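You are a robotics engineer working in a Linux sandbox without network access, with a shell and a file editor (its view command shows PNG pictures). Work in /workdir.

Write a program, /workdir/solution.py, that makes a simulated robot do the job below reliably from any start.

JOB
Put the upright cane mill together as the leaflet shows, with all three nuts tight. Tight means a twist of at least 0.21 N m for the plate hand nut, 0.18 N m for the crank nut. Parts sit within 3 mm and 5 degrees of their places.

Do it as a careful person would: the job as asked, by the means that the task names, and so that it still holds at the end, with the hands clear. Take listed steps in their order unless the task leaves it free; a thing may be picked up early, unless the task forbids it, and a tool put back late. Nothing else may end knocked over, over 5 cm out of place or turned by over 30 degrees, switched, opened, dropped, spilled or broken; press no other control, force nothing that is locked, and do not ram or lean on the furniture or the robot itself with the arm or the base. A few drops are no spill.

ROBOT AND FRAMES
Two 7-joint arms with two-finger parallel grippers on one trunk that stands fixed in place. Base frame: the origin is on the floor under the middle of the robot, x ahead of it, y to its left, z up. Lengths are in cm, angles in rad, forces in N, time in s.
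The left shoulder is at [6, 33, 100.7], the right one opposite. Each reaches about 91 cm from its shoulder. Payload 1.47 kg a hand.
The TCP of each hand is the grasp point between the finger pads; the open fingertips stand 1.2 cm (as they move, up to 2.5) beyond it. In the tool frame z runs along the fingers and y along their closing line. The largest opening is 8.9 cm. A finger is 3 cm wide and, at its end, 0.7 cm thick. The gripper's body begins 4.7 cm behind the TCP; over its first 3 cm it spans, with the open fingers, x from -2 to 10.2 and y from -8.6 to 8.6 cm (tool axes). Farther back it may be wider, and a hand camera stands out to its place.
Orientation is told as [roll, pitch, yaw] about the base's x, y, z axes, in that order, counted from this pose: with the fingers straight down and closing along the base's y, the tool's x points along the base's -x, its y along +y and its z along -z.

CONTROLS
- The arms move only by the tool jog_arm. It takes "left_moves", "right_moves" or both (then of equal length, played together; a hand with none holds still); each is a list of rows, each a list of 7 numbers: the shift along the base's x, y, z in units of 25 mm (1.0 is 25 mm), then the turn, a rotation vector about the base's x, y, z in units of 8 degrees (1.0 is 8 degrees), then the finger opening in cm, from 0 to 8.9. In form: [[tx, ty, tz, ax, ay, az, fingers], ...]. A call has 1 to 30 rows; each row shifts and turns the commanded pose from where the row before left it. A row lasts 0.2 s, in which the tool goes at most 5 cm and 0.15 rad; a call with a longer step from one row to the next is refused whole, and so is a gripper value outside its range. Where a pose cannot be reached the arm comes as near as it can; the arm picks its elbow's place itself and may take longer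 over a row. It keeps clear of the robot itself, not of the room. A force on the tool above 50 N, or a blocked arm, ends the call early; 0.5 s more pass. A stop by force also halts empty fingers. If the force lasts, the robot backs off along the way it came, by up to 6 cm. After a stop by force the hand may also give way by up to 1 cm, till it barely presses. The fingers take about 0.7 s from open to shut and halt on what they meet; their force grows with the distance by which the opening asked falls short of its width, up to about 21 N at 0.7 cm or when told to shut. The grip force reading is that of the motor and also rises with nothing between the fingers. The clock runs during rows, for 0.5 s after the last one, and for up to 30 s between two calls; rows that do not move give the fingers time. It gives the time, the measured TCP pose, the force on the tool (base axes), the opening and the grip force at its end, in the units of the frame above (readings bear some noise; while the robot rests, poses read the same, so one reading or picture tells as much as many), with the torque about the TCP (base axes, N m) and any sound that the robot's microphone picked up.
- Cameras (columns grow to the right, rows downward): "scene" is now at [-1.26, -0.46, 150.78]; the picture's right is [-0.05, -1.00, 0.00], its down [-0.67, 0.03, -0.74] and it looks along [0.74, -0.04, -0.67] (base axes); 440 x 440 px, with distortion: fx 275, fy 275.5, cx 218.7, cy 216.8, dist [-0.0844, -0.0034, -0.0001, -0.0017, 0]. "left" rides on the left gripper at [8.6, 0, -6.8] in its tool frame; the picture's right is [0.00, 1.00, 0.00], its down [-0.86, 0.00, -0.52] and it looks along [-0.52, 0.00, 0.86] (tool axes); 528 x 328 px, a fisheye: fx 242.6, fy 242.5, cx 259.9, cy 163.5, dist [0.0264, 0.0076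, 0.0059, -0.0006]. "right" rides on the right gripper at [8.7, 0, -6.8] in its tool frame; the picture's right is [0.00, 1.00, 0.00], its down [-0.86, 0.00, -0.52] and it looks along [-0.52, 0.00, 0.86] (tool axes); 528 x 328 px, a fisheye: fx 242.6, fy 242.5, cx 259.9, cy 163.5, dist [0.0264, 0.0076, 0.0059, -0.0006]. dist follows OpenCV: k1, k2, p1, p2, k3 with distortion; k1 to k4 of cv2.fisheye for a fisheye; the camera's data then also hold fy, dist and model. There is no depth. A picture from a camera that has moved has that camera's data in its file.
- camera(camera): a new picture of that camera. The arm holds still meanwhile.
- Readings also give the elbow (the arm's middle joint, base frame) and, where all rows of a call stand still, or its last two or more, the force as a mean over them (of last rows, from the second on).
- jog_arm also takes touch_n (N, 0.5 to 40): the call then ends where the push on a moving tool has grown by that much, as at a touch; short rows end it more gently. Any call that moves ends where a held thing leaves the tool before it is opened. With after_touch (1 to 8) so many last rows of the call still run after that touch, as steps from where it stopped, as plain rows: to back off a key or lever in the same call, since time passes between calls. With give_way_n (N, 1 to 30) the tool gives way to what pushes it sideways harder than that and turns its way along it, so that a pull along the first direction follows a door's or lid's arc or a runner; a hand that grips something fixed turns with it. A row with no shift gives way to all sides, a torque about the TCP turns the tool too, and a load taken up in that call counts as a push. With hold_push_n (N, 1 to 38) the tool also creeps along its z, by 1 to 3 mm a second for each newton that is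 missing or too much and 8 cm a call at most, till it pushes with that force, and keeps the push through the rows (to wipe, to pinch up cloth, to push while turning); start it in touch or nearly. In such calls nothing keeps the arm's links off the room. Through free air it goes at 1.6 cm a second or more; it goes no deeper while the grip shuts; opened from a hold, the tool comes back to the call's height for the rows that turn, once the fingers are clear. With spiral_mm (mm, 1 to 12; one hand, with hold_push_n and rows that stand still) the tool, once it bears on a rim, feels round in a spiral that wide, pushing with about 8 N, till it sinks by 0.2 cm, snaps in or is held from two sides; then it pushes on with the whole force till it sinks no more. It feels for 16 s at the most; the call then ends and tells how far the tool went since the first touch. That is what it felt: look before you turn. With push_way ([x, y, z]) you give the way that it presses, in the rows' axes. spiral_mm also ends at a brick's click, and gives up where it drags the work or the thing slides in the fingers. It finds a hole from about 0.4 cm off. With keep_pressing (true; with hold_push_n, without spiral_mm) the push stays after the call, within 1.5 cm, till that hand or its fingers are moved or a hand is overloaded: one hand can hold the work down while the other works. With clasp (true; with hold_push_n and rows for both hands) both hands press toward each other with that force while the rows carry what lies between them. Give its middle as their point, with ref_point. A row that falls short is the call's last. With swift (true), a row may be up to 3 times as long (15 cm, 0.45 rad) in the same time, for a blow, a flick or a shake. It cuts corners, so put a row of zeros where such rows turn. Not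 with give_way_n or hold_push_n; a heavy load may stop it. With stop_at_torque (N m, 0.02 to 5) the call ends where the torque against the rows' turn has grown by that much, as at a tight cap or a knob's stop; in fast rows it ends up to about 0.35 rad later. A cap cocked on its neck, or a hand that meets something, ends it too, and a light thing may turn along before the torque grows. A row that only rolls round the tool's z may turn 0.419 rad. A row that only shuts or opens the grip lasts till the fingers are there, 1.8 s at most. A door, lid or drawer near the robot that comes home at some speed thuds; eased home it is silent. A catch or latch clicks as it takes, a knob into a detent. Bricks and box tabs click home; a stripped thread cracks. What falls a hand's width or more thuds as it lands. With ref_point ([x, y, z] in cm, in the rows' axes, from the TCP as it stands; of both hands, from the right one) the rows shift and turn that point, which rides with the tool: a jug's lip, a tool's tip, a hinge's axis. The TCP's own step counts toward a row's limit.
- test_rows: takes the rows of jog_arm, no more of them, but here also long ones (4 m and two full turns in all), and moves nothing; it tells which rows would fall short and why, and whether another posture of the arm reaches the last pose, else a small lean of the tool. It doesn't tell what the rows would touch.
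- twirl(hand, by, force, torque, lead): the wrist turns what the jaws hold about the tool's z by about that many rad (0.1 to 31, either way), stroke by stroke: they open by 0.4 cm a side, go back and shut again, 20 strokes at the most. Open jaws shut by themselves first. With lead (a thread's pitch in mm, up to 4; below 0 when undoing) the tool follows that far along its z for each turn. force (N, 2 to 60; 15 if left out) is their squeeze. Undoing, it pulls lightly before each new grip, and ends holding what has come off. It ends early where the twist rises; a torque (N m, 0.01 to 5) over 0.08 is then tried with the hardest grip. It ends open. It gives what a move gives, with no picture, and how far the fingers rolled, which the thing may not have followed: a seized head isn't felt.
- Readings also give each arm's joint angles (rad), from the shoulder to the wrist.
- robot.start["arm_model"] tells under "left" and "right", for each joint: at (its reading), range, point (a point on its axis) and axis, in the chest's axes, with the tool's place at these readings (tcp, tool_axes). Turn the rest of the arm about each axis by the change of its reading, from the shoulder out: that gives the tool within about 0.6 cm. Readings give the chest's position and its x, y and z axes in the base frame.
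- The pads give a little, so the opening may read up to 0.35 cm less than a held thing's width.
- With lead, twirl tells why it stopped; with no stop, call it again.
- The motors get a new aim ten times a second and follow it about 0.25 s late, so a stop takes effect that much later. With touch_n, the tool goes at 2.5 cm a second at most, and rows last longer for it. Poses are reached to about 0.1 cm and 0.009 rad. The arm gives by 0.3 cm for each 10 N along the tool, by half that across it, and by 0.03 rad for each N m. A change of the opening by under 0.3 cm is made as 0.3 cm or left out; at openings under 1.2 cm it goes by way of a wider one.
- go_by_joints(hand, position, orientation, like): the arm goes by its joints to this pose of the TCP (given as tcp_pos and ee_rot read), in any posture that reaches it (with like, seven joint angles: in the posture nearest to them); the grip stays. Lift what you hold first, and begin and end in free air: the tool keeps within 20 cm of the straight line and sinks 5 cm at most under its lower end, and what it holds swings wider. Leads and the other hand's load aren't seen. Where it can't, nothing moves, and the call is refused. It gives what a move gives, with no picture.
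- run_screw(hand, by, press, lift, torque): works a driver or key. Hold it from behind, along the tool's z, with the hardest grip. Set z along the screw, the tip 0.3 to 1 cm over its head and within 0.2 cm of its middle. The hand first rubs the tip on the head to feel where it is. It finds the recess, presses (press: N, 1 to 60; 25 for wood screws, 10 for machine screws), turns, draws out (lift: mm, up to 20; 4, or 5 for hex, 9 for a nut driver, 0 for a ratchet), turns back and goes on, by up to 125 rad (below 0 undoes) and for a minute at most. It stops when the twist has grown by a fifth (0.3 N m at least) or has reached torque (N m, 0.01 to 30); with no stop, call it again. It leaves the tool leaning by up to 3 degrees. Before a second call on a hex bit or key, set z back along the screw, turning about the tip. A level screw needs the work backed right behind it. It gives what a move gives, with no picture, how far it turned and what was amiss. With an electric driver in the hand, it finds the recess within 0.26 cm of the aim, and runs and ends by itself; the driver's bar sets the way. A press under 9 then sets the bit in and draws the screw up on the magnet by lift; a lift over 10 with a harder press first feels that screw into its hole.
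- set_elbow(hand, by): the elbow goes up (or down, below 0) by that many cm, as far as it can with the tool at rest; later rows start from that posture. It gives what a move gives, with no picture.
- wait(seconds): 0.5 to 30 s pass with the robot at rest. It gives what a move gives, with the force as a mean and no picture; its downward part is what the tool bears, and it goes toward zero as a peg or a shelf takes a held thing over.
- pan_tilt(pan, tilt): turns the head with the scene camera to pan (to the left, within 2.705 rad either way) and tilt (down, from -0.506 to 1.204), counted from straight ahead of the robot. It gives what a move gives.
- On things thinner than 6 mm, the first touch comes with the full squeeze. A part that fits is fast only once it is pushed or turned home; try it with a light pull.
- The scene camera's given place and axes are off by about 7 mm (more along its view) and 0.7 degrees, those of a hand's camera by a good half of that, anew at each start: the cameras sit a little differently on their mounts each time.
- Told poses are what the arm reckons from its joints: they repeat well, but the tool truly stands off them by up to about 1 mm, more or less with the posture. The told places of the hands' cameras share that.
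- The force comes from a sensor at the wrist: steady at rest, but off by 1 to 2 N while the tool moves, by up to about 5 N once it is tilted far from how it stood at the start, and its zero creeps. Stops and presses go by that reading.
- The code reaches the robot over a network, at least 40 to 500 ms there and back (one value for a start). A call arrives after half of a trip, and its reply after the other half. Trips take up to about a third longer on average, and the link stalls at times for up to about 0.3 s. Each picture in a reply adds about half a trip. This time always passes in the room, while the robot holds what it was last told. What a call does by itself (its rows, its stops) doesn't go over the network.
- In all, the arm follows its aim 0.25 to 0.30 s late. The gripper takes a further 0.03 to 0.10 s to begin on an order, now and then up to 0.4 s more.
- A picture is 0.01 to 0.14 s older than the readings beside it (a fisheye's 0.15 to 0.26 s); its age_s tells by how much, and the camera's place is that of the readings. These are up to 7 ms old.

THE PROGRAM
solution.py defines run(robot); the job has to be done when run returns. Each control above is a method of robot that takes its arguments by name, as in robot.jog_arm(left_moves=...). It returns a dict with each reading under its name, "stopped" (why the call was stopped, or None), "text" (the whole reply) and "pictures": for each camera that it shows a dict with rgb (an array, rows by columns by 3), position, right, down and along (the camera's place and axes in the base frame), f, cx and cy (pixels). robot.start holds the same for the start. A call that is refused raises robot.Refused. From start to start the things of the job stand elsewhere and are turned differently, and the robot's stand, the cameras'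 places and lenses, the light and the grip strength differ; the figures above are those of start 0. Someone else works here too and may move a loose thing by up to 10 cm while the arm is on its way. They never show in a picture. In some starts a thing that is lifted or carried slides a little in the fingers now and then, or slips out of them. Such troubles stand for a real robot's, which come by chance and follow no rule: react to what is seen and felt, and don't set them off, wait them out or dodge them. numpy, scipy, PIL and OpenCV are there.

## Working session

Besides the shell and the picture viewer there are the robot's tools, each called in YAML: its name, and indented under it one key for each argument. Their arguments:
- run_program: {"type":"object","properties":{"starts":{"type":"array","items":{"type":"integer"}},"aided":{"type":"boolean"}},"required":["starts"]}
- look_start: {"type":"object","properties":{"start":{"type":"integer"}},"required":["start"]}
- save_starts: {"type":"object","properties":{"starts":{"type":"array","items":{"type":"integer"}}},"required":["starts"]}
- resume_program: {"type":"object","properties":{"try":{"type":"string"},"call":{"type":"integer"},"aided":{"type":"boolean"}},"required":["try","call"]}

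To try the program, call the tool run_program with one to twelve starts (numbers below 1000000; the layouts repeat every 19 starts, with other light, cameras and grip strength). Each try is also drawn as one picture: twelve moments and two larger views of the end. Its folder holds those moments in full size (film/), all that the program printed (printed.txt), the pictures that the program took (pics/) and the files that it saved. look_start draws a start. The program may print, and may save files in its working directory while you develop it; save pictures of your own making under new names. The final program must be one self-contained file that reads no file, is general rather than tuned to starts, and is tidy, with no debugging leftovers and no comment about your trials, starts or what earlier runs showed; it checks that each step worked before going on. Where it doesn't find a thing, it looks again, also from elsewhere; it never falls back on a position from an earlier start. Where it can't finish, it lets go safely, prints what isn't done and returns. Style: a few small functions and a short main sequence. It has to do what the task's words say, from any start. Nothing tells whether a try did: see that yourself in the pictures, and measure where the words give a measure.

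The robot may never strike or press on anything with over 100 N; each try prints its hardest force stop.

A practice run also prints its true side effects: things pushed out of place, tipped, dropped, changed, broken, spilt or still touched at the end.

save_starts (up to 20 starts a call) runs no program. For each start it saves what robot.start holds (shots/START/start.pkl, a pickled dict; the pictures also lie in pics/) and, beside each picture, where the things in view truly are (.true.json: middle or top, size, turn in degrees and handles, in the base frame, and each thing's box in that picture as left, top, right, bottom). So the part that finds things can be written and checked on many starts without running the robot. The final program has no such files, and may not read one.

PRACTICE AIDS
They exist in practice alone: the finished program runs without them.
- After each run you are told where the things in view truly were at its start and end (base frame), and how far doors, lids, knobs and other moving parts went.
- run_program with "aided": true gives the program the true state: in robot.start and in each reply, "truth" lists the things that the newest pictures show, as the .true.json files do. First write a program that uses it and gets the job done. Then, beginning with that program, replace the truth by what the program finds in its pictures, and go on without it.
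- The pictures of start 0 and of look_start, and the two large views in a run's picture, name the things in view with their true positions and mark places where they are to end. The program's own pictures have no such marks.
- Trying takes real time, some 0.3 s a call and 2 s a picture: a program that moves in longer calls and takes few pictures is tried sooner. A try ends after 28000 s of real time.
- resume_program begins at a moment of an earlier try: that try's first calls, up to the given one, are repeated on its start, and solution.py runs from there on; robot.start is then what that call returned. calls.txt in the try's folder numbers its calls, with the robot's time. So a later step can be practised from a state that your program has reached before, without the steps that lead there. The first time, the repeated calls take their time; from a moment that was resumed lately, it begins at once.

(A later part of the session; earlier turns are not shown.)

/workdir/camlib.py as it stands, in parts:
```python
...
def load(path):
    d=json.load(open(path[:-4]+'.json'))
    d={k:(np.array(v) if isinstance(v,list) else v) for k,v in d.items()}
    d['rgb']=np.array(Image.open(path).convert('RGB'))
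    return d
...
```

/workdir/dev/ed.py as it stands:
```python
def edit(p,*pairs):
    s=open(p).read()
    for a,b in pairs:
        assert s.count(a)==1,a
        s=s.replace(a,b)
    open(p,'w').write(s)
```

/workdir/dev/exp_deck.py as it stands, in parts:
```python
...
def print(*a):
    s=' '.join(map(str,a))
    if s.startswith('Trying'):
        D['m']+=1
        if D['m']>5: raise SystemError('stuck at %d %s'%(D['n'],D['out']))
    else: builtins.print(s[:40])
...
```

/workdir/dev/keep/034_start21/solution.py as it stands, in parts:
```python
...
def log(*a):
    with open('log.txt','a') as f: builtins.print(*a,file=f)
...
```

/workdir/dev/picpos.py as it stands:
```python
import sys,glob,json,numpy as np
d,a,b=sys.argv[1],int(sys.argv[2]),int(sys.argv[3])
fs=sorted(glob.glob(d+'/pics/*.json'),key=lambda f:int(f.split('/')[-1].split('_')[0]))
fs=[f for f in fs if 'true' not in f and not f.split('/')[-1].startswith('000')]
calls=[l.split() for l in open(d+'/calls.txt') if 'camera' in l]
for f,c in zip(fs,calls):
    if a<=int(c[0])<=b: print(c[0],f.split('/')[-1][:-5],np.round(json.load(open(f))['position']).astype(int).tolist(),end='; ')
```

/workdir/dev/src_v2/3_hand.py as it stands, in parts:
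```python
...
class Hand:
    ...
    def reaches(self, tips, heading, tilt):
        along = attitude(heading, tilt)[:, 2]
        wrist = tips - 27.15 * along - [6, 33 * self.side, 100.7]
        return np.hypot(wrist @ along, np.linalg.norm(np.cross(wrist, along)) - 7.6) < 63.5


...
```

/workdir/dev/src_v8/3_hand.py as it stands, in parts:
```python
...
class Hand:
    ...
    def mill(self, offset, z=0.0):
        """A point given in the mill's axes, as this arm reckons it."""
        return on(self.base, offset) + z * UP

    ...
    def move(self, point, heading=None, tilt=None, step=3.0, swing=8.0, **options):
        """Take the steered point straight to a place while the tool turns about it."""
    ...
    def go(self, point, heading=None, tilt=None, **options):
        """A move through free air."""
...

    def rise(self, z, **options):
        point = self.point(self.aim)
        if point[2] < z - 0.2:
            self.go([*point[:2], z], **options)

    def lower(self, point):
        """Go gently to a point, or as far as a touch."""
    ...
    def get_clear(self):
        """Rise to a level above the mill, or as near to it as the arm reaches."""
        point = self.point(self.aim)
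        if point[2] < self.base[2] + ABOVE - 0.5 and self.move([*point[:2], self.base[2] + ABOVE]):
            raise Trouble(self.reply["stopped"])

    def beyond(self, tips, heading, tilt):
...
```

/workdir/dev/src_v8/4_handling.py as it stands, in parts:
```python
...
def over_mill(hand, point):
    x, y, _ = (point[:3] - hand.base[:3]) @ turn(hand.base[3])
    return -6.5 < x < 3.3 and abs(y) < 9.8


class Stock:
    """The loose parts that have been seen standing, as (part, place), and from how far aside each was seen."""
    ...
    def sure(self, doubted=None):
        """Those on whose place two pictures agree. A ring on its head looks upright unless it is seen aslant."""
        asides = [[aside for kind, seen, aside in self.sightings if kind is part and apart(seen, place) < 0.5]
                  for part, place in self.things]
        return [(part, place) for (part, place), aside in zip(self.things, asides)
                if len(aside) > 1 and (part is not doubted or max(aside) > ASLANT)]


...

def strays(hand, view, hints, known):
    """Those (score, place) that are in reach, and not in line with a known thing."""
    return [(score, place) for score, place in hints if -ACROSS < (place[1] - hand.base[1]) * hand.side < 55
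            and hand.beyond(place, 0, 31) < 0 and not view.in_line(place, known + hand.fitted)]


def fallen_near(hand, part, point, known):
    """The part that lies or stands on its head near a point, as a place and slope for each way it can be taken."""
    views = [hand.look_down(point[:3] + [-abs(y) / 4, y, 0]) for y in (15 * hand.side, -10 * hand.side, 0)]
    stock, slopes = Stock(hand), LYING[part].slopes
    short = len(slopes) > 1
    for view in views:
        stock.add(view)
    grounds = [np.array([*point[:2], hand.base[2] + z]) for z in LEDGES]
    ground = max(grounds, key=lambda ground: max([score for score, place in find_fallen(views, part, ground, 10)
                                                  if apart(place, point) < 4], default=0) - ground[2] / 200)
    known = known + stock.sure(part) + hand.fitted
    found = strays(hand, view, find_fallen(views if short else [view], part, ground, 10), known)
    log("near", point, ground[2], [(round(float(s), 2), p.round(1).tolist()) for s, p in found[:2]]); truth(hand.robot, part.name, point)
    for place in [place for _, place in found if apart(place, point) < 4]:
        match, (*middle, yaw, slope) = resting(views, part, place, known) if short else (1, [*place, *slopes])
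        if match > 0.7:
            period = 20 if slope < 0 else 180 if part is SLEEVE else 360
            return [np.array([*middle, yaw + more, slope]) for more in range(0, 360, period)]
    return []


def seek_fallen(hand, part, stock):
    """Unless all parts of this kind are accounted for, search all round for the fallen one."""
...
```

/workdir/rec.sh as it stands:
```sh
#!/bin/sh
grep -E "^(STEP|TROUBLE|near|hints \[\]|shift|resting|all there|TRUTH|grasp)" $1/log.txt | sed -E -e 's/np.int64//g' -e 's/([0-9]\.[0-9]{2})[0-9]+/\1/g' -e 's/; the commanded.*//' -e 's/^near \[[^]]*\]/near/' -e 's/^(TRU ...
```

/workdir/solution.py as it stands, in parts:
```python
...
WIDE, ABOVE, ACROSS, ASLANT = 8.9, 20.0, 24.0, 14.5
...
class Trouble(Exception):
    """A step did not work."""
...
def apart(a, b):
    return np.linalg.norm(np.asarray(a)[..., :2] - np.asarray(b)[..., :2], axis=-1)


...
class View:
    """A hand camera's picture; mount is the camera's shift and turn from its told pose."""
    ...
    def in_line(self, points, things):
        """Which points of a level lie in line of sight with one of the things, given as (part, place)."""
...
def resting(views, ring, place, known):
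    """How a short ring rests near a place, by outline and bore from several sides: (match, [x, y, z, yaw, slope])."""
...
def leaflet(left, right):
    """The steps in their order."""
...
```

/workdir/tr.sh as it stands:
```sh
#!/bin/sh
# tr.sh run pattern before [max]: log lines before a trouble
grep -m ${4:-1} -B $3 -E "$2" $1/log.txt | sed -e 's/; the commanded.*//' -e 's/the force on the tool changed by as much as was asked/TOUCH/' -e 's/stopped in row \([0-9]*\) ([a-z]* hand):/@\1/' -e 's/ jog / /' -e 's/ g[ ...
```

```bash
cd /workdir && for f in runs/03[3-9]_*/log.txt; do grep -v "^  #" $f | grep -B4 -A3 -E "^resting \[\(0\.(6[0-9]?|7)," | grep -v "^TRUTH" | sed -E -e 's/np.int64//g' -e 's/([0-9]\.[0-9]{2})[0-9]+/\1/g' | cut -c1-130 | sed "s|^|$(echo $f | cut -c6-16) |" ; done | head -90
```

```text
034_start22 grasp crank nut [ 63.3  -30.8   73.86] 10.0 [-0.33  0.    3.52]
034_start22 STEP crank nut 1 43
034_start22 hints [(0.85, [57.0, -4.0, 75.0, 42.0]), (0.8, [56.0, -4.0, 75.0, 54.0]), (0.8, [57.0, -4.0, 75.0, 42.0]), (0.8, [58.0, -5.0, 79.0
034_start22 near [56.52 -4.14 75.18 42.  ] 73.86 [(0.75, [56.6, -4.1, 75.2, 42.0])]
034_start22 resting [(0.69, [48, 0]), (0.55, [30, 45]), (0.5, [0, 90]), (0.43, [0, -90])]
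034_start22 shift [56.62 -4.14 74.46] 48.0 0 1.38
034_start22 grasp crank nut [56.62 -4.14 73.86] 48.0 [-0.02  0.    2.99]
034_start22 near [ 55.65   0.89  73.86 160.  ] 73.86 [(0.76, [55.8, 0.9, 75.2, 162.0])]
034_start22 resting [(0.6, [162, 0]), (0.4, [0, 45]), (0.36, [0, 90]), (0.3, [0, -90])]
034_start22 grasp crank nut [56.94  0.53 75.18] 162.0 [-0.9   0.    2.94]
034_start22 near [ 55.65   0.89  73.86 160.  ] 73.86 []
034_start22 STEP plate hand nut 0 119
034_start22 --
034_start22 shift [55.52 -8.52 74.46] 0.0 0 1.5
034_start22 grasp plate hand nut [55.52 -8.52 73.86] 0.0 [ 0.04 -0.    3.02]
034_start22 near [ 55.66  -7.11  73.86 160.  ] 73.86 [(0.73, [55.7, -7.0, 75.4, 162.0]), (0.32, [63.6, 1.8, 75.4, 180.0])]
034_start22 resting [(0.7, [162, 0]), (0.33, [12, 45]), (0.29, [0, 90]), (0.24, [0, -90])]
034_start22 grasp plate hand nut [56.89 -7.51 75.36] 162.0 [-1.05 -0.    2.8 ]
034_start22 near [ 55.66  -7.11  73.86 160.  ] 73.86 [(0.33, [65.2, -14.7, 75.4, 264.0])]
034_start23 resting [(0.71, [0, 0]), (0.51, [0, 45]), (0.46, [0, 90]), (0.41, [0, -90])]
034_start23 shift [57.26  1.19 74.7 ] 0.0 0 0.86
034_start23 grasp crank nut [57.26  1.19 74.1 ] 0.0 [-0.05  0.    3.05]
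034_start23 near [ 55.56   0.99  74.1  160.  ] 74.10 [(0.8, [55.6, 1.1, 75.4, 162.0])]
034_start23 resting [(0.65, [162, 0]), (0.43, [0, 45]), (0.39, [0, 90]), (0.34, [0, -90])]
034_start23 grasp crank nut [56.66  0.73 75.42] 162.0 [-0.97 -0.    2.91]
034_start23 near [ 55.56   0.99  74.1  160.  ] 74.10 []
034_start23 STEP plate hand nut 0 179
034_start23 --
034_start23 grasp crank nut [55.59  0.99 74.1 ] 0.0 [-0.4  -0.    3.47]
034_start23 STEP crank nut 1 501
034_start23 hints [(0.82, [59.0, 1.0, 75.0, 6.0]), (0.81, [59.0, 1.0, 75.0, 12.0]), (0.79, [59.0, 1.0, 75.0, 18.0]), (0.78, [58.0, 0.0, 79.0, 
034_start23 near [58.8   0.89 75.42  6.  ] 74.10 [(0.82, [58.8, 0.9, 75.4, 6.0])]
034_start23 resting [(0.7, [12, 0]), (0.49, [6, 45]), (0.45, [0, 90]), (0.38, [0, -90])]
034_start23 shift [57.63  0.66 74.7 ] 12.0 0 0.91
034_start23 grasp crank nut [58.7   0.89 74.1 ] 12.0 [ 1.07 -0.    2.99]
034_start23 near [ 55.56   0.99  74.1  160.  ] 74.10 [(0.8, [55.5, 1.1, 75.4, 162.0])]
034_start23 resting [(0.67, [156, 0]), (0.45, [0, 45]), (0.41, [0, 90]), (0.36, [0, -90])]
034_start23 grasp crank nut [56.51  0.62 75.42] 156.0 [-0.91  0.    2.93]
034_start23 near [ 55.56   0.99  74.1  160.  ] 74.10 []
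034_start23 STEP plate hand nut 0 577
034_start23 --
034_start23 resting [(0.71, [0, 0]), (0.53, [0, 45]), (0.46, [0, 90]), (0.4, [0, -90])]
034_start23 shift [57.46  1.19 74.7 ] 0.0 0 0.81
034_start23 grasp crank nut [57.46  1.19 74.1 ] 0.0 [-0.01  0.    3.04]
034_start23 near [ 55.56   0.99  74.1  160.  ] 74.10 [(0.79, [55.6, 1.1, 75.4, 162.0])]
034_start23 resting [(0.66, [162, 0]), (0.42, [0, 45]), (0.39, [0, 90]), (0.35, [0, -90])]
034_start23 grasp crank nut [56.66  0.73 75.42] 162.0 [-0.92  0.    2.92]
034_start23 near [ 55.56   0.99  74.1  160.  ] 74.10 []
034_start23 STEP plate hand nut 0 987
034_start25 near [ 55.55 -22.99  74.06 160.  ] 74.06 [(0.6, [55.6, -23.0, 75.4, 204.0])]
034_start25 resting [(0.92, [0, -90]), (0.88, [0, 90]), (0.87, [48, 45]), (0.78, [90, 0])]
034_start25 grasp crank nut [ 55.45 -22.99  76.53] 160.0 [-0.13 -0.    0.76]
034_start25 near [ 55.55 -22.99  74.06 160.  ] 74.06 [(0.81, [57.6, -22.7, 75.4, 6.0])]
034_start25 resting [(0.7, [0, 0]), (0.5, [354, 45]), (0.44, [0, 90]), (0.39, [0, -90])]
034_start25 shift [ 57.45 -22.69  74.66] 0.0 0 1.5
034_start25 grasp crank nut [ 57.45 -22.69  74.06] 0.0 [ 0.02 -0.    3.04]
034_start25 near [ 55.55 -22.99  74.06 160.  ] 74.06 [(0.84, [55.5, -23.0, 75.4, 162.0])]
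034_start25 resting [(0.64, [162, 0]), (0.41, [0, 45]), (0.38, [0, 90]), (0.33, [0, -90])]
034_start25 grasp crank nut [ 56.64 -23.34  75.38] 162.0 [-0.93  0.    2.92]
034_start25 near [ 55.55 -22.99  74.06 160.  ] 74.06 []
034_start25 STEP plate hand nut 0 1144
034_start26 near [ 57.15  -0.64  78.77 258.  ] 74.04 [(0.63, [55.6, -0.0, 75.4, 222.0])]
034_start26 resting [(0.93, [0, -90]), (0.93, [0, 90]), (0.91, [180, 45]), (0.81, [90, 0])]
034_start26 grasp crank nut [55.45 -0.14 76.52] 160.0 [-0.11  0.    0.74]
034_start26 near [ 55.64   1.    74.05 160.  ] 74.04 [(0.81, [57.4, -0.1, 75.4, 6.0])]
034_start26 resting [(0.7, [0, 0]), (0.51, [0, 45]), (0.45, [0, 90]), (0.38, [0, -90])]
034_start26 shift [57.44 -0.1  74.65] 0.0 0 0.84
034_start26 grasp crank nut [57.44 -0.1  74.05] 0.0 [-0.01 -0.    3.01]
034_start26 near [ 55.64   1.    74.05 160.  ] 74.04 [(0.82, [55.6, 1.0, 75.4, 162.0])]
034_start26 resting [(0.67, [162, 0]), (0.43, [0, 45]), (0.39, [0, 90]), (0.34, [0, -90])]
034_start26 grasp crank nut [56.74  0.64 75.37] 162.0 [-0.94  0.    2.92]
034_start26 near [ 55.64   1.    74.05 160.  ] 74.04 []
034_start26 STEP plate hand nut 0 182
039_start72 sits bush 0.0 [67.32 -6.81 78.45  0.09] 0.0
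039_start72 hints [(0.8, [68.0, -10.0, 79.0, 246.0]), (0.73, [68.0, -10.0, 79.0, 120.0]), (0.67, [67.0, -10.0, 75.0, 258.0]), (0.64, [70.0, -1
039_start72 near [ 68.34 -10.47  78.77 246.  ] 77.44 [(0.72, [68.2, -9.7, 78.8, 120.0])]
039_start72 resting [(0.66, [0, 0]), (0.61, [0, 21]), (0.4, [0, -90])]
039_start72 survey 1 bbcknns bbbbcknnss
039_start72 grasp bush [ 62.13 -35.3   74.05] -10.0 [-0.28 -0.    4.07]
039_start72 held bush [67.27 -6.81 81.64] [ 0.02 -0.08] 0.0 0.03 1.0
039_start72 --
039_start72 sits bush 0.0 [67.31  0.85 78.45  0.09] 0.0
039_start72 hints [(0.8, [68.0, -11.0, 79.0, 240.0]), (0.78, [68.0, -12.0, 79.0, 228.0]), (0.76, [68.0, -11.0, 79.0, 240.0]), (0.74, [67.0, -1
039_start72 near [ 68.14 -11.38  78.77 240.  ] 77.44 [(0.69, [68.2, -11.4, 78.8, 240.0])]
039_start72 resting [(0.64, [234, 0]), (0.59, [354, 21]), (0.42, [0, -90])]
039_start72 survey 2 bbbcknns bbbcgknnpss
039_start72 grasp bush [55.94  0.84 74.05] 0.0 [-0.29  0.    4.05]
039_start72 held bush [67.27  0.84 81.68] [-0.02 -0.07] 0.0 0.03 1.0
```

```bash
cd /workdir && python3 dev/picpos.py runs/039_start61 186 254; echo; echo; python3 dev/picpos.py runs/039_start68 683 730; echo; echo;  python3 dev/picpos.py runs/039_start73 715 797; echo; echo; python3 dev/picpos.py runs/039_start64 531 580; echo; echo; python3 dev/picpos.py runs/039_start80 526 591; grep -h "^cal" runs/039_start{61,64,68,73,80}/log.txt | sed 's/.*\[/[/'; cat mont.py
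```

```text
186 222_right [66, -3, 110]; 190 226_right [60, -7, 110]; 193 229_right [72, -11, 110]; 196 233_right [67, -7, 110]; 199 236_right [56, -24, 110]; 202 239_right [69, -31, 110]; 205 242_right [54, -5, 110]; 208 245_right [50, -36, 110]; 211 249_right [75, -17, 110]; 214 252_right [75, -44, 110]; 217 255_right [62, -50, 110]; 220 258_right [72, -3, 110]; 223 262_right [58, 8, 110]; 226 266_right [62, -20, 110]; 229 269_right [63, 5, 110]; 232 272_right [66, -5, 110]; 235 275_right [74, -49, 110]; 238 279_right [75, -24, 110]; 241 282_right [78, -34, 110]; 244 285_right [79, -23, 110]; 247 288_right [80, 2, 110]; 250 291_right [83, -8, 110]; 

683 746_right [66, -3, 110]; 687 750_right [64, -3, 110]; 690 753_right [76, -7, 110]; 693 756_right [71, -3, 110]; 696 759_right [56, -24, 110]; 699 762_right [69, -31, 110]; 702 765_right [54, -5, 110]; 705 768_right [50, -36, 110]; 708 771_right [75, -17, 110]; 711 774_right [75, -44, 110]; 714 777_right [62, -50, 110]; 717 780_right [72, -3, 110]; 720 784_right [58, 8, 110]; 723 787_right [56, -24, 110]; 726 790_right [69, -31, 110]; 729 793_right [61, -29, 89]; 

715 779_right [58, 8, 110]; 719 783_right [60, 1, 110]; 722 786_right [72, -3, 110]; 725 789_right [67, 1, 110]; 728 793_right [56, -24, 110]; 731 796_right [69, -31, 110]; 734 799_right [54, -5, 110]; 737 802_right [50, -36, 110]; 740 805_right [75, -17, 110]; 743 808_right [75, -44, 110]; 746 811_right [62, -50, 110]; 749 814_right [72, -3, 110]; 752 817_right [58, 8, 110]; 755 820_right [62, -14, 110]; 758 824_right [63, 11, 110]; 761 827_right [66, 1, 110]; 764 830_right [69, -12, 110]; 767 833_right [70, 13, 110]; 770 836_right [73, 3, 110]; 773 839_right [56, -24, 110]; 776 842_right [69, -31, 110]; 779 845_right [53, -5, 110]; 782 848_right [50, -36,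 110]; 785 851_right [75, -17, 110]; 788 854_right [75, -44, 110]; 791 857_right [62, -50, 110]; 794 860_right [71, -3, 110]; 797 863_right [58, 8, 110]; 

531 585_right [65, -3, 110]; 535 589_right [63, 5, 110]; 538 592_right [75, 1, 110]; 541 595_right [70, 5, 110]; 544 598_right [56, -24, 110]; 547 601_right [69, -31, 110]; 550 605_right [54, -5, 110]; 553 608_right [50, -36, 110]; 556 611_right [75, -17, 110]; 559 614_right [75, -44, 110]; 562 617_right [62, -50, 110]; 565 620_right [72, -3, 110]; 568 623_right [58, 8, 110]; 571 627_right [56, -24, 110]; 574 630_right [69, -31, 110]; 577 633_right [54, -5, 110]; 580 636_right [50, -36, 110]; 

536 594_right [64, -3, 110]; 539 597_right [76, -7, 110]; 542 600_right [71, -3, 110]; 545 603_right [56, -24, 110]; 548 606_right [69, -31, 110]; 551 609_right [54, -5, 110]; 554 612_right [50, -36, 110]; 557 615_right [75, -17, 110]; 560 619_right [75, -44, 110]; 563 622_right [62, -50, 110]; 566 625_right [72, -3, 110]; 569 628_right [58, 8, 110]; 572 631_right [82, -43, 110]; 575 634_right [83, -18, 110]; 578 637_right [86, -28, 110]; 581 641_right [80, -27, 110]; 584 644_right [81, -2, 110]; 587 647_right [83, -12, 110]; [70.5851, -2.9809, 77.3807, 0.062, 0.16891, 0.33661, -0.34009, -0.00155, -0.00131, 0.00422]
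[70.637, -3.0064, 77.2829, -0.0633, -0.0793, 0.11398, 0.52945, 0.00433, -0.00332, 0.00343]
[70.5745, -3.0215, 77.3474, 0.104, 0.05278, 0.46307, 0.42753, 0.00044, -0.00505, 0.00816]
[70.5949, -2.9638, 77.5177, 0.0468, 0.22093, -0.11432, -0.13971, 0.0028, 0.00042, -0.00949]
[70.6071, -3.0009, 77.5422, -0.0398, -0.199, 0.41581, -0.59562, 0.00178, -0.00476, 0.00523]
[70.6605, -2.8982, 77.3485, -0.0008, -0.13273, 0.27833, 0.1418, -0.00446, 0.00015, 0.0088]
[70.5919, -2.9876, 77.3818, 0.0524, 0.35114, 0.37651, -0.59342, 0.00586, 0.00187, 0.00324]
[70.6114, -2.9914, 77.3847, -0.1191, 0.28062, -0.07438, 0.34925, 0.00011, -0.00694, 0.00489]
[70.5437, -2.9946, 77.4235, -0.0728, -0.07842, 0.6413, 0.59704, 0.00617, -0.00284, 0.00132]
[70.5654, -2.9819, 77.3451, 0.0735, -0.25931, 0.20883, 0.05266, 0.00229, -0.0055, 0.00104]
import sys
from PIL import Image, ImageDraw
# usage: mont.py out scale cols [crop=l,t,r,b] files
out,sc,cols=sys.argv[1],float(sys.argv[2]),int(sys.argv[3]);fs=sys.argv[4:];crop=None
if fs[0].startswith('crop='): crop=tuple(map(int,fs[0][5:].split(',')));fs=fs[1:]
ims=[]
for f in fs:
    m=Image.open(f).convert('RGB')
    if crop: m=m.crop(crop)
    if '_left' in f or '_right' in f: pass
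    m=m.resize((int(m.width*sc),int(m.height*sc)),Image.LANCZOS)
    ImageDraw.Draw(m).text((2,2),f.split('/')[-1],fill=(255,255,0));ims.append(m)
w=max(m.width for m in ims);h=max(m.height for m in ims)
W=Image.new('RGB',(w*min(cols,len(ims)),h*((len(ims)+cols-1)//cols)))
for i,m in enumerate(ims): W.paste(m,((i%cols)*w,(i//cols)*h))
W.save(out)
```

```bash
cd /workdir && R=runs/039_start; python3 mont.py m.png 2 3 crop=150,50,380,240 ${R}61/pics/272_right.png ${R}68/pics/750_right.png ${R}68/pics/756_right.png ${R}73/pics/789_right.png ${R}64/pics/595_right.png ${R}80/pics/600_right.png
```

```text
(no output)
```

View /workdir/m.png

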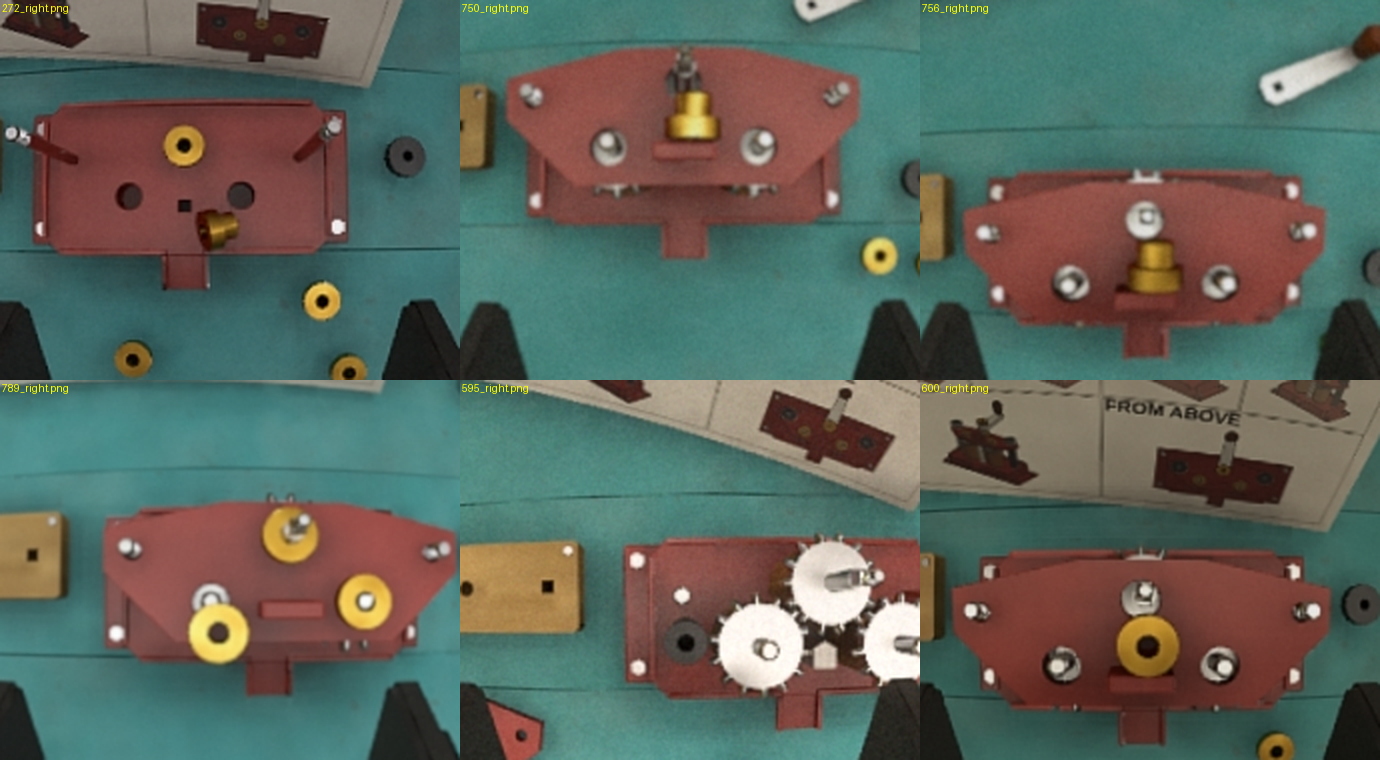

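```bash
cd /workdir && ./tr.sh runs/039_start76 "TROUBLE the right hand falls" 9; python3 dev/picpos.py runs/039_start76 470 490
```

```text
shift [ 77.81 -13.3   74.48] -48.0 20 -1.4528215386040748
  #486 go_ r t867.0 [73.14 -12.7 99.51] [0.003 0.349 2.305] F[0.4 -0.2 -0.1] w8.89  q [0.553, 0.817, -0.325, 0.867, -0.089, 1.353, 1.194]
  #487 r t876.2 [77.31 -12.65 80.34] [0.003 0.349 2.305] F[0.1 -0.2 0.0] w3.5 {'touch_n': 6}
  #488 r t878.8 [77.36 -12.77 77.25] [0.009 0.34 2.308] F[0.5 -0.4 0.0] w3.5 {'touch_n': 6} @10 TOUCH
  #489 r t880.6 [77.35 -12.78 77.4] [0.007 0.342 2.308] F[0.2 -0.1 0.1] w2.05 
grasp spacer sleeve [ 77.81 -13.3   73.88] -48.0 [-0.52 -0.    3.55]
  #490 r t885.8 [77.18 -12.81 93.73] [-0.005 0.351 2.304] F[0.4 -0.2 -0.5] w2.05  right hand out of reach, approached as far as the arm can: row 23 (row 23: the arm is stretched; short by 0.7 cm and 0.0 rad)
  #491 r t886.8 [77.17 -12.83 94.12] [-0.005 0.351 2.304] F[0.3 -0.3 -0.4] w2.05  right hand out of reach, approached as far as the arm can: row 2 (row 2: the arm is stretched; short by 0.4 cm and 0.0 rad)
  #492 r t888.0 [76.98 -12.9 94.66] [-0.003 0.351 2.304] F[0.3 -0.1 -0.3] w2.05  right hand out of reach, approached as far as the arm can: row 3 (row 3: the arm is stretched; short by 0.7 cm and 0.0 rad)
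TROUBLE the right hand falls short of its aim 492
470 519_right [62, -50, 110]; 473 522_right [72, -3, 110]; 476 525_right [58, 8, 110]; 479 529_right [74, -28, 110]; 482 532_right [75, -3, 110]; 485 535_right [78, -13, 110]; 
```

```bash
cd /workdir && R=runs/039_start; python3 mont.py m.png 1.4 2 ${R}76/pics/535_right.png ${R}76/pics/529_right.png
```

```text
(no output)
```

View /workdir/m.png

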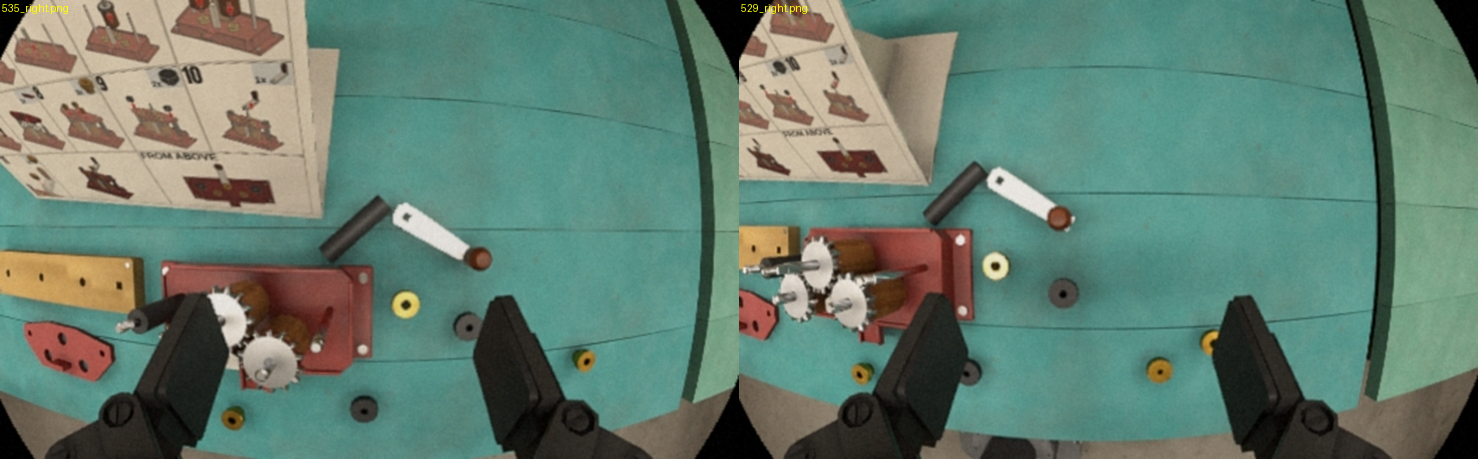

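```bash
cd /workdir && cat > dev/e1.py <<'EOF'
import sys; sys.path.insert(0,'dev')
from ed import edit
edit('src/3_hand.py',
('''    def rise(self, z, **options):
        point = self.point(self.aim)
        if point[2] < z - 0.2:
            self.go([*point[:2], z], **options)
''','''    def rise(self, z, **options):
        """Rise to a level, or as near to it as the arm reaches."""
        point = self.point(self.aim)
        if point[2] < z - 0.3 and self.move([*point[:2], z], **options):
            raise Trouble(self.reply["stopped"])
'''),
('''        """Rise to a level above the mill, or as near to it as the arm reaches."""
        point = self.point(self.aim)
        if point[2] < self.base[2] + ABOVE - 0.5 and self.move([*point[:2], self.base[2] + ABOVE]):
            raise Trouble(self.reply["stopped"])
''','''        self.rise(self.base[2] + ABOVE)
'''))
edit('src/4_handling.py',
('''def strays(hand, view, hints, known):
''','''def fitted_at(hand, point):
    """The fitted parts that could be taken for a fallen one at a point: on the mill, not those below it."""
    return [(part, face) for part, face in hand.fitted if face[2] > point[2] - 1 or not over_mill(hand, point)]


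def strays(hand, view, hints, known):
'''),
("not view.in_line(place, known + hand.fitted)]","not view.in_line(place, known + fitted_at(hand, place))]"),
("    known = known + stock.sure(part) + hand.fitted\n","    known = known + stock.sure(part)\n"),
('''    for place in [place for _, place in found if apart(place, point) < 4]:
        match, (*middle, yaw, slope) = resting(views, part, place, known) if short else (1, [*place, *slopes])
        if match > 0.7:
''','''    for score, place in [(score, place) for score, place in found if score > 0.46 and apart(place, point) < 4]:
        others = known + fitted_at(hand, place)
        match, (*middle, yaw, slope) = resting(views, part, place, others) if short else (1, [*place, *slopes])
        if score + match > 1.2:
'''))
EOF
python3 dev/e1.py && ./build.sh dev/exp_deck.py && cat > dev/t42.py <<'EOF'
import sys,json,re,glob,numpy as np
sys.path.insert(0,'.')
from PIL import Image
import solution as S
S.log=lambda *a:print('   ',re.sub(r'np.int64|(?<=\.\d\d)\d+','',' '.join(map(str,a)))[:200]); S.truth=lambda *a:None
def V(p,m):
    d=json.load(open(p+'.json'));d={k:(np.array(v) if isinstance(v,list) else v) for k,v in d.items()};d['rgb']=np.array(Image.open(p+'.png').convert('RGB'));return S.View(d,m)
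class H(S.Hand):
    def __init__(s,run,pics,done):
        c=np.array(eval(re.findall(r'\[[^\[]*\]',[l for l in open(run+'/log.txt') if l.startswith('cal')][0])[-1]))
        s.base,s.mount,s.side,s.name,s.mishaps,s.robot,s.opening=c[:4],c[4:],-1,'right',1,None,4
        s.fitted=[(p,np.append(s.mill(seat,p.height),s.base[3])) for _,v,p,seat,_ in S.leaflet(s,s)[:done]]
        s.views=[V(f[:-5],s.mount) for f in glob.glob(run+'/pics/*_right.json') if pics[0]<=int(f.split('/')[-1].split('_')[0])<=pics[1]]
    def look_down(s,p): return min(s.views,key=lambda v:S.apart(v.eye,p))
for n,pics,done in (61,(236,272),1),(68,(746,784),10),(73,(793,836),12),(80,(594,628),10):
    h=H(f'runs/039_start{n}',pics,done);print(n);print('=>',S.seek_fallen(h,S.BUSH,S.Stock(h))[:1])
EOF
time python3 dev/t42.py
```

```text
61
    hints [(0.78, [66.0, -5.0, 79.0, 354.0]), (0.77, [65.0, -5.0, 79.0, 216.0]), (0.76, [65.0, -5.0, 79.0, 96.0]), (0.73, [64.0, -4.0, 75.0, 108.0])]
    near [ 65.68  -5.21  78.7  354.  ] 77.38 [(0.75, [65.6, -5.2, 78.7, 336.0]), (0.73, [64.8, -5.5, 78.7, 234.0])]
    resting [(0.51, [348, 0]), (0.45, [102, 21]), (0.28, [0, -90])]
=> [array([ 65.58,  -5.31,  78.7 , 348.  ,   0.  ])]
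68
    hints [(0.76, [68.0, -4.0, 88.0, 294.0]), (0.75, [68.0, -3.0, 88.0, 66.0]), (0.72, [68.0, -3.0, 88.0, 174.0]), (0.71, [68.0, -4.0, 88.0, 174.0])]
    near [ 68.36  -3.85  87.86 294.  ] 86.54 [(0.64, [67.9, -3.4, 87.9, 174.0])]
    resting [(0.72, [192, 0]), (0.64, [192, 21]), (0.42, [0, -90])]
=> [array([ 67.76,  -3.55,  87.86, 192.  ,   0.  ])]
73
    hints [(0.71, [66.0, 1.0, 88.0, 126.0]), (0.66, [66.0, 1.0, 88.0, 324.0]), (0.65, [73.0, 3.0, 88.0, 180.0]), (0.65, [74.0, 3.0, 88.0, 6.0])]
    near [ 65.75   0.75  87.7  126.  ] 86.38 [(0.54, [66.1, 0.6, 87.7, 48.0])]
    resting [(0.88, [186, 21]), (0.87, [0, -90]), (0.84, [66, 0])]
=> [array([ 65.55,   0.45,  87.7 , 186.  ,  21.  ])]
80
    hints [(0.69, [68.0, -4.0, 88.0, 186.0]), (0.64, [69.0, -3.0, 88.0, 12.0]), (0.63, [68.0, -3.0, 88.0, 336.0]), (0.63, [64.0, -2.0, 88.0, 42.0])]
    near [ 67.85  -4.05  87.74 186.  ] 86.42 [(0.49, [68.5, -3.1, 87.7, 342.0])]
    resting [(0.66, [0, -90]), (0.63, [312, 0]), (0.59, [210, 21])]
    near [64.06 -2.02 87.74 42.  ] 86.42 [(0.44, [68.7, -3.1, 87.7, 42.0]), (0.43, [67.8, -3.4, 87.7, 180.0])]
    near [ 85.47 -28.09  87.74 264.  ] 74.02 []
    near [ 77.51 -22.44  87.74 252.  ] 74.02 [(0.31, [81.1, -14.4, 75.3, 84.0])]
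=> []
real	4m41.765s
user	4m35.654s
sys	0m7.728s
```

```bash
cd /workdir && sed -i 's/        if score + match > 1.2:/        if match > 0.4:/; s/    for score, place in \[(score, place) for score, place in found if score > 0.46/    for place in [place for score, place in found if score > 0.46/' src/4_handling.py && grep -n "0.46" -A6 src/4_handling.py && ./build.sh dev/exp_deck.py
```

```text
237:    for place in [place for score, place in found if score > 0.46 and apart(place, point) < 4]:
238-        others = known + fitted_at(hand, place)
239-        match, (*middle, yaw, slope) = resting(views, part, place, others) if short else (1, [*place, *slopes])
240-        if match > 0.4:
241-            period = 20 if slope < 0 else 180 if part is SLEEVE else 360
242-            return [np.array([*middle, yaw + more, slope]) for more in range(0, 360, period)]
243-    return []
```

run_program:
  starts: [61,68,72,73,76,80]
  aided: true

```text
start 61: the program ran to its end; ended at 1985 s after 872 calls; force stops 0; side effects: none; picture: runs/040_start61/film.png
truly, at the start (base frame, cm): brass bush middle [54.4, -14.8, 75.1], turned -118.0 degrees; brass bush middle [54.5, -25.3, 75.1], turned -127.0 degrees; brass bush middle [56.2, -35.2, 75.1], turned -87.0 degrees; brass bush middle [59.9, -12.7, 75.1], turned -83.0 degrees; brass bush middle [61.4, -27.4, 75.1], turned -92.0 degrees; brass bush middle [61.0, -33.2, 75.1], turned -80.0 degrees; driving roller middle [71.0, 37.5, 81.7], turned -90.0 degrees; side roller middle [71.0, 29.0, 79.9], turned -90.0 degrees; side roller middle [71.0, 20.5, 79.9], turned -90.0 degrees; cane guide middle [71.1, 14.2, 78.6], turned -90.0 degrees; spacer sleeve middle [52.2, -45.9, 78.0], turned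 -94.0 degrees; spacer sleeve middle [70.9, -35.6, 78.0], turned -101.0 degrees; mill top plate middle [58.3, 24.5, 75.5], turned -92.0 degrees; mill crank middle [76.7, -31.3, 76.7], turned -83.0 degrees; plate hand nut middle [70.4, -19.4, 74.9], turned -63.0 degrees; plate hand nut middle [71.1, -29.2, 74.9], turned -111.0 degrees
truly, at the end (base frame, cm): brass bush middle [54.4, -14.8, 75.1], turned -118.0 degrees; brass bush middle [55.5, 1.0, 75.1], turned -146.0 degrees; brass bush middle [70.6, -3.0, 77.3], turned -86.0 degrees; brass bush middle [59.9, -12.7, 75.1], turned -83.0 degrees; brass bush middle [67.5, 0.8, 77.3], turned -16.0 degrees; driving roller middle [70.6, -3.0, 83.8], turned -90.0 degrees; side roller middle [67.4, -6.9, 82.0], turned -105.0 degrees; side roller middle [67.5, 0.8, 82.0], turned -100.0 degrees; cane guide middle [66.8, -3.0, 79.7], turned -90.0 degrees; spacer sleeve middle [52.2, -45.9, 78.0], turned -94.0 degrees; spacer sleeve middle [66.5, 12.4, 75.4], turned 30.0 degrees; mill top plate middle [58.3, 24.5, 75.5], turned -92.0 degrees; mill crank middle [76.7, -31.3, 76.7], turned -83.0 degrees; plate hand nut middle [70.4, -19.4, 74.9], turned -63.0 degrees; plate hand nut middle [71.1, -29.2, 74.9], turned -111.0 degrees; crank nut middle [81.4, -35.2, 74.9], turned -87.0 degrees
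CRASH SystemError('stuck at 7 [(0, 1), (

start 68: the program ran to its end; ended at 2974 s after 1339 calls; force stops 0; side effects: none; picture: runs/040_start68/film.png
truly, at the start (base frame, cm): brass bush middle [60.9, -17.6, 75.1], turned -67.0 degrees; brass bush middle [55.4, -23.2, 75.1], turned -120.0 degrees; brass bush middle [55.3, -36.0, 75.1], turned -100.0 degrees; brass bush middle [60.2, -22.4, 75.1], turned -84.0 degrees; brass bush middle [55.8, -30.7, 75.1], turned -114.0 degrees; brass bush middle [61.2, -35.7, 75.1], turned -112.0 degrees; driving roller middle [71.0, 37.5, 81.7], turned -90.0 degrees; side roller middle [71.0, 29.0, 79.9], turned -90.0 degrees; side roller middle [71.0, 20.5, 79.9], turned -90.0 degrees; cane guide middle [71.1, 14.2, 78.6], turned -90.0 degrees; spacer sleeve middle [53.4, -42.5, 78.0], turned -83.0 degrees; spacer sleeve middle [72.3, -37.5, 78.0], turned -70.0 degrees; mill top plate middle [57.0, 20.3, 75.5], turned -84.0 degrees; mill crank middle [82.4, -16.7, 76.7], turned -65.0 degrees; plate hand nut middle [66.8, -21.5, 74.9], turned -69.0 degrees; plate hand nut middle [74.0, -31.7, 74.9], turned -96.0 degrees
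truly, at the end (base frame, cm): brass bush middle [67.4, 0.8, 86.3], turned 101.0 degrees; brass bush middle [67.4, -6.9, 86.3], turned -35.0 degrees; brass bush middle [70.6, -2.9, 86.3], turned -20.0 degrees; driving roller middle [70.6, -3.0, 83.8], turned -90.0 degrees; side roller middle [67.4, -6.9, 82.0], turned -105.0 degrees; side roller middle [67.4, 0.8, 82.0], turned -98.0 degrees; cane guide middle [66.8, -3.0, 79.7], turned -90.0 degrees; spacer sleeve middle [70.0, -10.7, 81.4], turned -57.0 degrees; spacer sleeve middle [70.1, 4.8, 81.4], turned -43.0 degrees; mill top plate middle [69.0, -3.0, 86.9], turned -90.0 degrees; mill crank middle [82.4, -16.7, 76.7], turned -65.0 degrees; plate hand nut middle [70.0, 4.8, 87.3], turned -147.0 degrees; plate hand nut middle [70.0, -10.8, 88.1], turned 102.0 degrees; crank nut middle [82.1, -37.5, 74.9], turned -75.0 degrees
CRASH SystemError('fine [(0, 1), (6, 1),

start 72: the program ran to its end; ended at 1083 s after 421 calls; force stops 0; side effects: none; picture: runs/040_start72/film.png
truly, at the start (base frame, cm): brass bush middle [52.8, -12.7, 75.1], turned -90.0 degrees; brass bush middle [57.4, -22.8, 75.1], turned -80.0 degrees; brass bush middle [53.3, -33.2, 75.1], turned -111.0 degrees; brass bush middle [60.6, -13.5, 75.1], turned -72.0 degrees; brass bush middle [62.5, -21.8, 75.1], turned -65.0 degrees; brass bush middle [62.2, -35.3, 75.1], turned -54.0 degrees; driving roller middle [71.0, 37.5, 81.7], turned -90.0 degrees; side roller middle [71.0, 29.0, 79.9], turned -90.0 degrees; side roller middle [71.0, 20.5, 79.9], turned -90.0 degrees; cane guide middle [71.1, 14.2, 78.6], turned -90.0 degrees; spacer sleeve middle [52.4, -44.3, 78.0], turned -84.0 degrees; spacer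 sleeve middle [70.1, -40.9, 78.0], turned -121.0 degrees; mill top plate middle [59.3, 21.5, 75.5], turned -110.0 degrees; mill crank middle [80.3, -29.2, 76.7], turned -71.0 degrees; plate hand nut middle [70.8, -19.0, 74.9], turned -91.0 degrees; plate hand nut middle [71.6, -29.9, 74.9], turned -118.0 degrees
truly, at the end (base frame, cm): brass bush middle [52.8, -12.7, 75.1], turned -90.0 degrees; brass bush middle [67.4, -5.9, 78.3], turned -4.0 degrees; brass bush middle [64.8, -6.1, 78.7], turned -88.0 degrees; brass bush middle [60.6, -13.5, 75.1], turned -72.0 degrees; brass bush middle [70.6, -3.0, 77.3], turned -66.0 degrees; brass bush middle [62.2, -35.3, 75.1], turned -54.0 degrees; driving roller middle [71.0, 37.5, 81.7], turned -90.0 degrees; side roller middle [71.0, 29.0, 79.9], turned -90.0 degrees; side roller middle [71.0, 20.5, 79.9], turned -90.0 degrees; cane guide middle [71.1, 14.2, 78.6], turned -90.0 degrees; spacer sleeve middle [70.1, -40.9, 78.0], turned -121.0 degrees; mill top plate middle [59.3, 21.5, 75.5], turned -110.0 degrees; mill crank middle [80.3, -29.2, 76.7], turned -71.0 degrees; plate hand nut middle [70.8, -19.0, 74.9], turned -91.0 degrees; plate hand nut middle [71.6, -29.9, 74.9], turned -118.0 degrees; crank nut middle [63.2, -29.4, 74.9], turned -100.0 degrees
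CRASH SystemError('stuck at 1 [(0, 1)]')

start 73: the program ran to its end; ended at 1387 s after 714 calls; force stops 0; side effects: cm king is still touched; picture: runs/040_start73/film.png
truly, at the start (base frame, cm): brass bush middle [61.7, -16.2, 75.1], turned -63.0 degrees; brass bush middle [57.6, -28.4, 75.1], turned -69.0 degrees; brass bush middle [54.9, -35.5, 75.1], turned -96.0 degrees; brass bush middle [53.5, -21.1, 75.1], turned -117.0 degrees; brass bush middle [63.4, -23.9, 75.1], turned -109.0 degrees; brass bush middle [64.4, -30.8, 75.1], turned -109.0 degrees; driving roller middle [71.0, 37.5, 81.7], turned -90.0 degrees; side roller middle [71.0, 29.0, 79.9], turned -90.0 degrees; side roller middle [71.0, 20.5, 79.9], turned -90.0 degrees; cane guide middle [71.1, 14.2, 78.6], turned -90.0 degrees; spacer sleeve middle [69.1, -38.2, 78.0], turned -124.0 degrees; spacer sleeve middle [72.8, -45.3, 78.0], turned -119.0 degrees; mill top plate middle [58.2, 26.8, 75.5], turned -70.0 degrees; mill crank middle [85.5, -25.3, 76.7], turned -104.0 degrees; plate hand nut middle [71.8, -20.7, 74.9], turned -57.0 degrees; plate hand nut middle [76.1, -30.7, 74.9], turned -91.0 degrees
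truly, at the end (base frame, cm): brass bush middle [61.7, -16.2, 75.1], turned -63.0 degrees; brass bush middle [68.6, -2.8, 87.5], turned -90.0 degrees; brass bush middle [64.4, -30.8, 75.1], turned -109.0 degrees; driving roller middle [70.4, -3.0, 83.8], turned -94.0 degrees; side roller middle [67.4, -6.8, 82.0], turned -100.0 degrees; side roller middle [67.4, 0.8, 82.0], turned -99.0 degrees; cane guide middle [66.8, -3.0, 79.7], turned -90.0 degrees; spacer sleeve middle [70.0, 4.8, 81.4], turned -96.0 degrees; spacer sleeve middle [69.9, -10.8, 81.4], turned -99.0 degrees; mill top plate middle [68.8, -3.1, 86.9], turned -90.0 degrees; mill crank middle [85.5, -25.3, 76.7], turned -104.0 degrees; plate hand nut middle [71.8, -20.7, 74.9], turned -57.0 degrees; plate hand nut middle [76.1, -30.7, 74.9], turned -91.0 degrees; crank nut middle [61.3, -35.5, 74.9], turned -86.0 degrees; leaflet middle [95.1, 7.8, 87.3], turned -92.0 degrees
CRASH SystemError('stuck at 10 [(1, 1)]'

start 76: the program ran to its end; ended at 1858 s after 879 calls; force stops 0; side effects: none; picture: runs/040_start76/film.png
truly, at the start (base frame, cm): brass bush middle [52.9, -11.2, 75.1], turned -80.0 degrees; brass bush middle [52.3, -24.3, 75.1], turned -90.0 degrees; brass bush middle [53.7, -32.9, 75.1], turned -89.0 degrees; brass bush middle [70.2, -18.2, 75.1], turned -93.0 degrees; brass bush middle [61.0, -20.8, 75.1], turned -92.0 degrees; brass bush middle [64.7, -31.9, 75.1], turned -90.0 degrees; driving roller middle [71.0, 37.5, 81.7], turned -90.0 degrees; side roller middle [71.0, 29.0, 79.9], turned -90.0 degrees; side roller middle [71.0, 20.5, 79.9], turned -90.0 degrees; cane guide middle [71.1, 14.2, 78.6], turned -90.0 degrees; spacer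 sleeve middle [66.0, -46.6, 78.0], turned -72.0 degrees; spacer sleeve middle [72.2, -33.9, 78.0], turned -100.0 degrees; mill top plate middle [60.7, 27.4, 75.5], turned -92.0 degrees; mill crank middle [77.0, -21.6, 76.7], turned -121.0 degrees; plate hand nut middle [58.1, -14.2, 74.9], turned -68.0 degrees; plate hand nut middle [67.5, -25.1, 74.9], turned -121.0 degrees
truly, at the end (base frame, cm): brass bush middle [52.9, -11.2, 75.1], turned -80.0 degrees; brass bush middle [56.0, 0.9, 75.1], turned -109.0 degrees; brass bush middle [70.2, -18.2, 75.1], turned -93.0 degrees; brass bush middle [70.6, -3.0, 77.3], turned -90.0 degrees; driving roller middle [70.6, -3.0, 83.8], turned -90.0 degrees; side roller middle [67.5, -6.8, 82.0], turned -105.0 degrees; side roller middle [67.4, 0.8, 82.0], turned -102.0 degrees; cane guide middle [66.8, -3.0, 79.7], turned -90.0 degrees; spacer sleeve middle [66.0, -46.6, 78.0], turned -72.0 degrees; spacer sleeve middle [71.3, 10.5, 75.0], turned -86.0 degrees; mill top plate middle [60.7, 27.4, 75.5], turned -92.0 degrees; mill crank middle [77.0, -21.6, 76.7], turned -121.0 degrees; plate hand nut middle [58.1, -14.2, 74.9], turned -68.0 degrees; plate hand nut middle [67.5, -25.1, 74.9], turned -121.0 degrees; crank nut middle [59.0, -35.1, 74.9], turned -117.0 degrees; leaflet middle [89.9, 10.5, 87.3], turned -94.0 degrees
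CRASH SystemError('stuck at 7 [(0, 1), (

start 80: the program ran to its end; ended at 1475 s after 684 calls; force stops 0; side effects: cm bush0 is still touched; cm king is still touched; picture: runs/040_start80/film.png
truly, at the start (base frame, cm): brass bush middle [54.4, -14.8, 75.1], turned -118.0 degrees; brass bush middle [54.5, -25.3, 75.1], turned -127.0 degrees; brass bush middle [56.2, -35.2, 75.1], turned -87.0 degrees; brass bush middle [59.9, -12.7, 75.1], turned -83.0 degrees; brass bush middle [61.4, -27.4, 75.1], turned -92.0 degrees; brass bush middle [61.0, -33.2, 75.1], turned -80.0 degrees; driving roller middle [71.0, 37.5, 81.7], turned -90.0 degrees; side roller middle [71.0, 29.0, 79.9], turned -90.0 degrees; side roller middle [71.0, 20.5, 79.9], turned -90.0 degrees; cane guide middle [71.1, 14.2, 78.6], turned -90.0 degrees; spacer sleeve middle [52.2, -45.9, 78.0], turned -94.0 degrees; spacer sleeve middle [70.9, -35.6, 78.0], turned -101.0 degrees; mill top plate middle [58.3, 24.5, 75.5], turned -92.0 degrees; mill crank middle [76.7, -31.3, 76.7], turned -83.0 degrees; plate hand nut middle [70.4, -19.4, 74.9], turned -63.0 degrees; plate hand nut middle [71.1, -29.2, 74.9], turned -111.0 degrees
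truly, at the end (base frame, cm): brass bush middle [68.8, -4.1, 87.6], turned -65.0 degrees; brass bush middle [57.1, -43.3, 75.1], turned -83.0 degrees; brass bush middle [59.9, -12.7, 75.1], turned -83.0 degrees; driving roller middle [70.2, -2.8, 83.9], turned -106.0 degrees; side roller middle [67.4, -6.7, 82.0], turned -80.0 degrees; side roller middle [67.2, 1.0, 82.0], turned -85.0 degrees; cane guide middle [66.8, -3.0, 79.7], turned -90.0 degrees; spacer sleeve middle [70.0, -10.8, 81.4], turned -77.0 degrees; spacer sleeve middle [70.0, 4.8, 81.4], turned -83.0 degrees; mill top plate middle [68.8, -2.9, 86.9], turned -90.0 degrees; mill crank middle [76.7, -31.3, 76.7], turned -83.0 degrees; plate hand nut middle [70.4, -19.4, 74.9], turned -63.0 degrees; plate hand nut middle [71.1, -29.2, 74.9], turned -111.0 degrees; crank nut middle [81.4, -35.2, 74.9], turned -87.0 degrees; leaflet middle [87.8, 2.8, 87.3], turned -96.0 degrees
CRASH SystemError('stuck at 10 [(1, 1)]'
```

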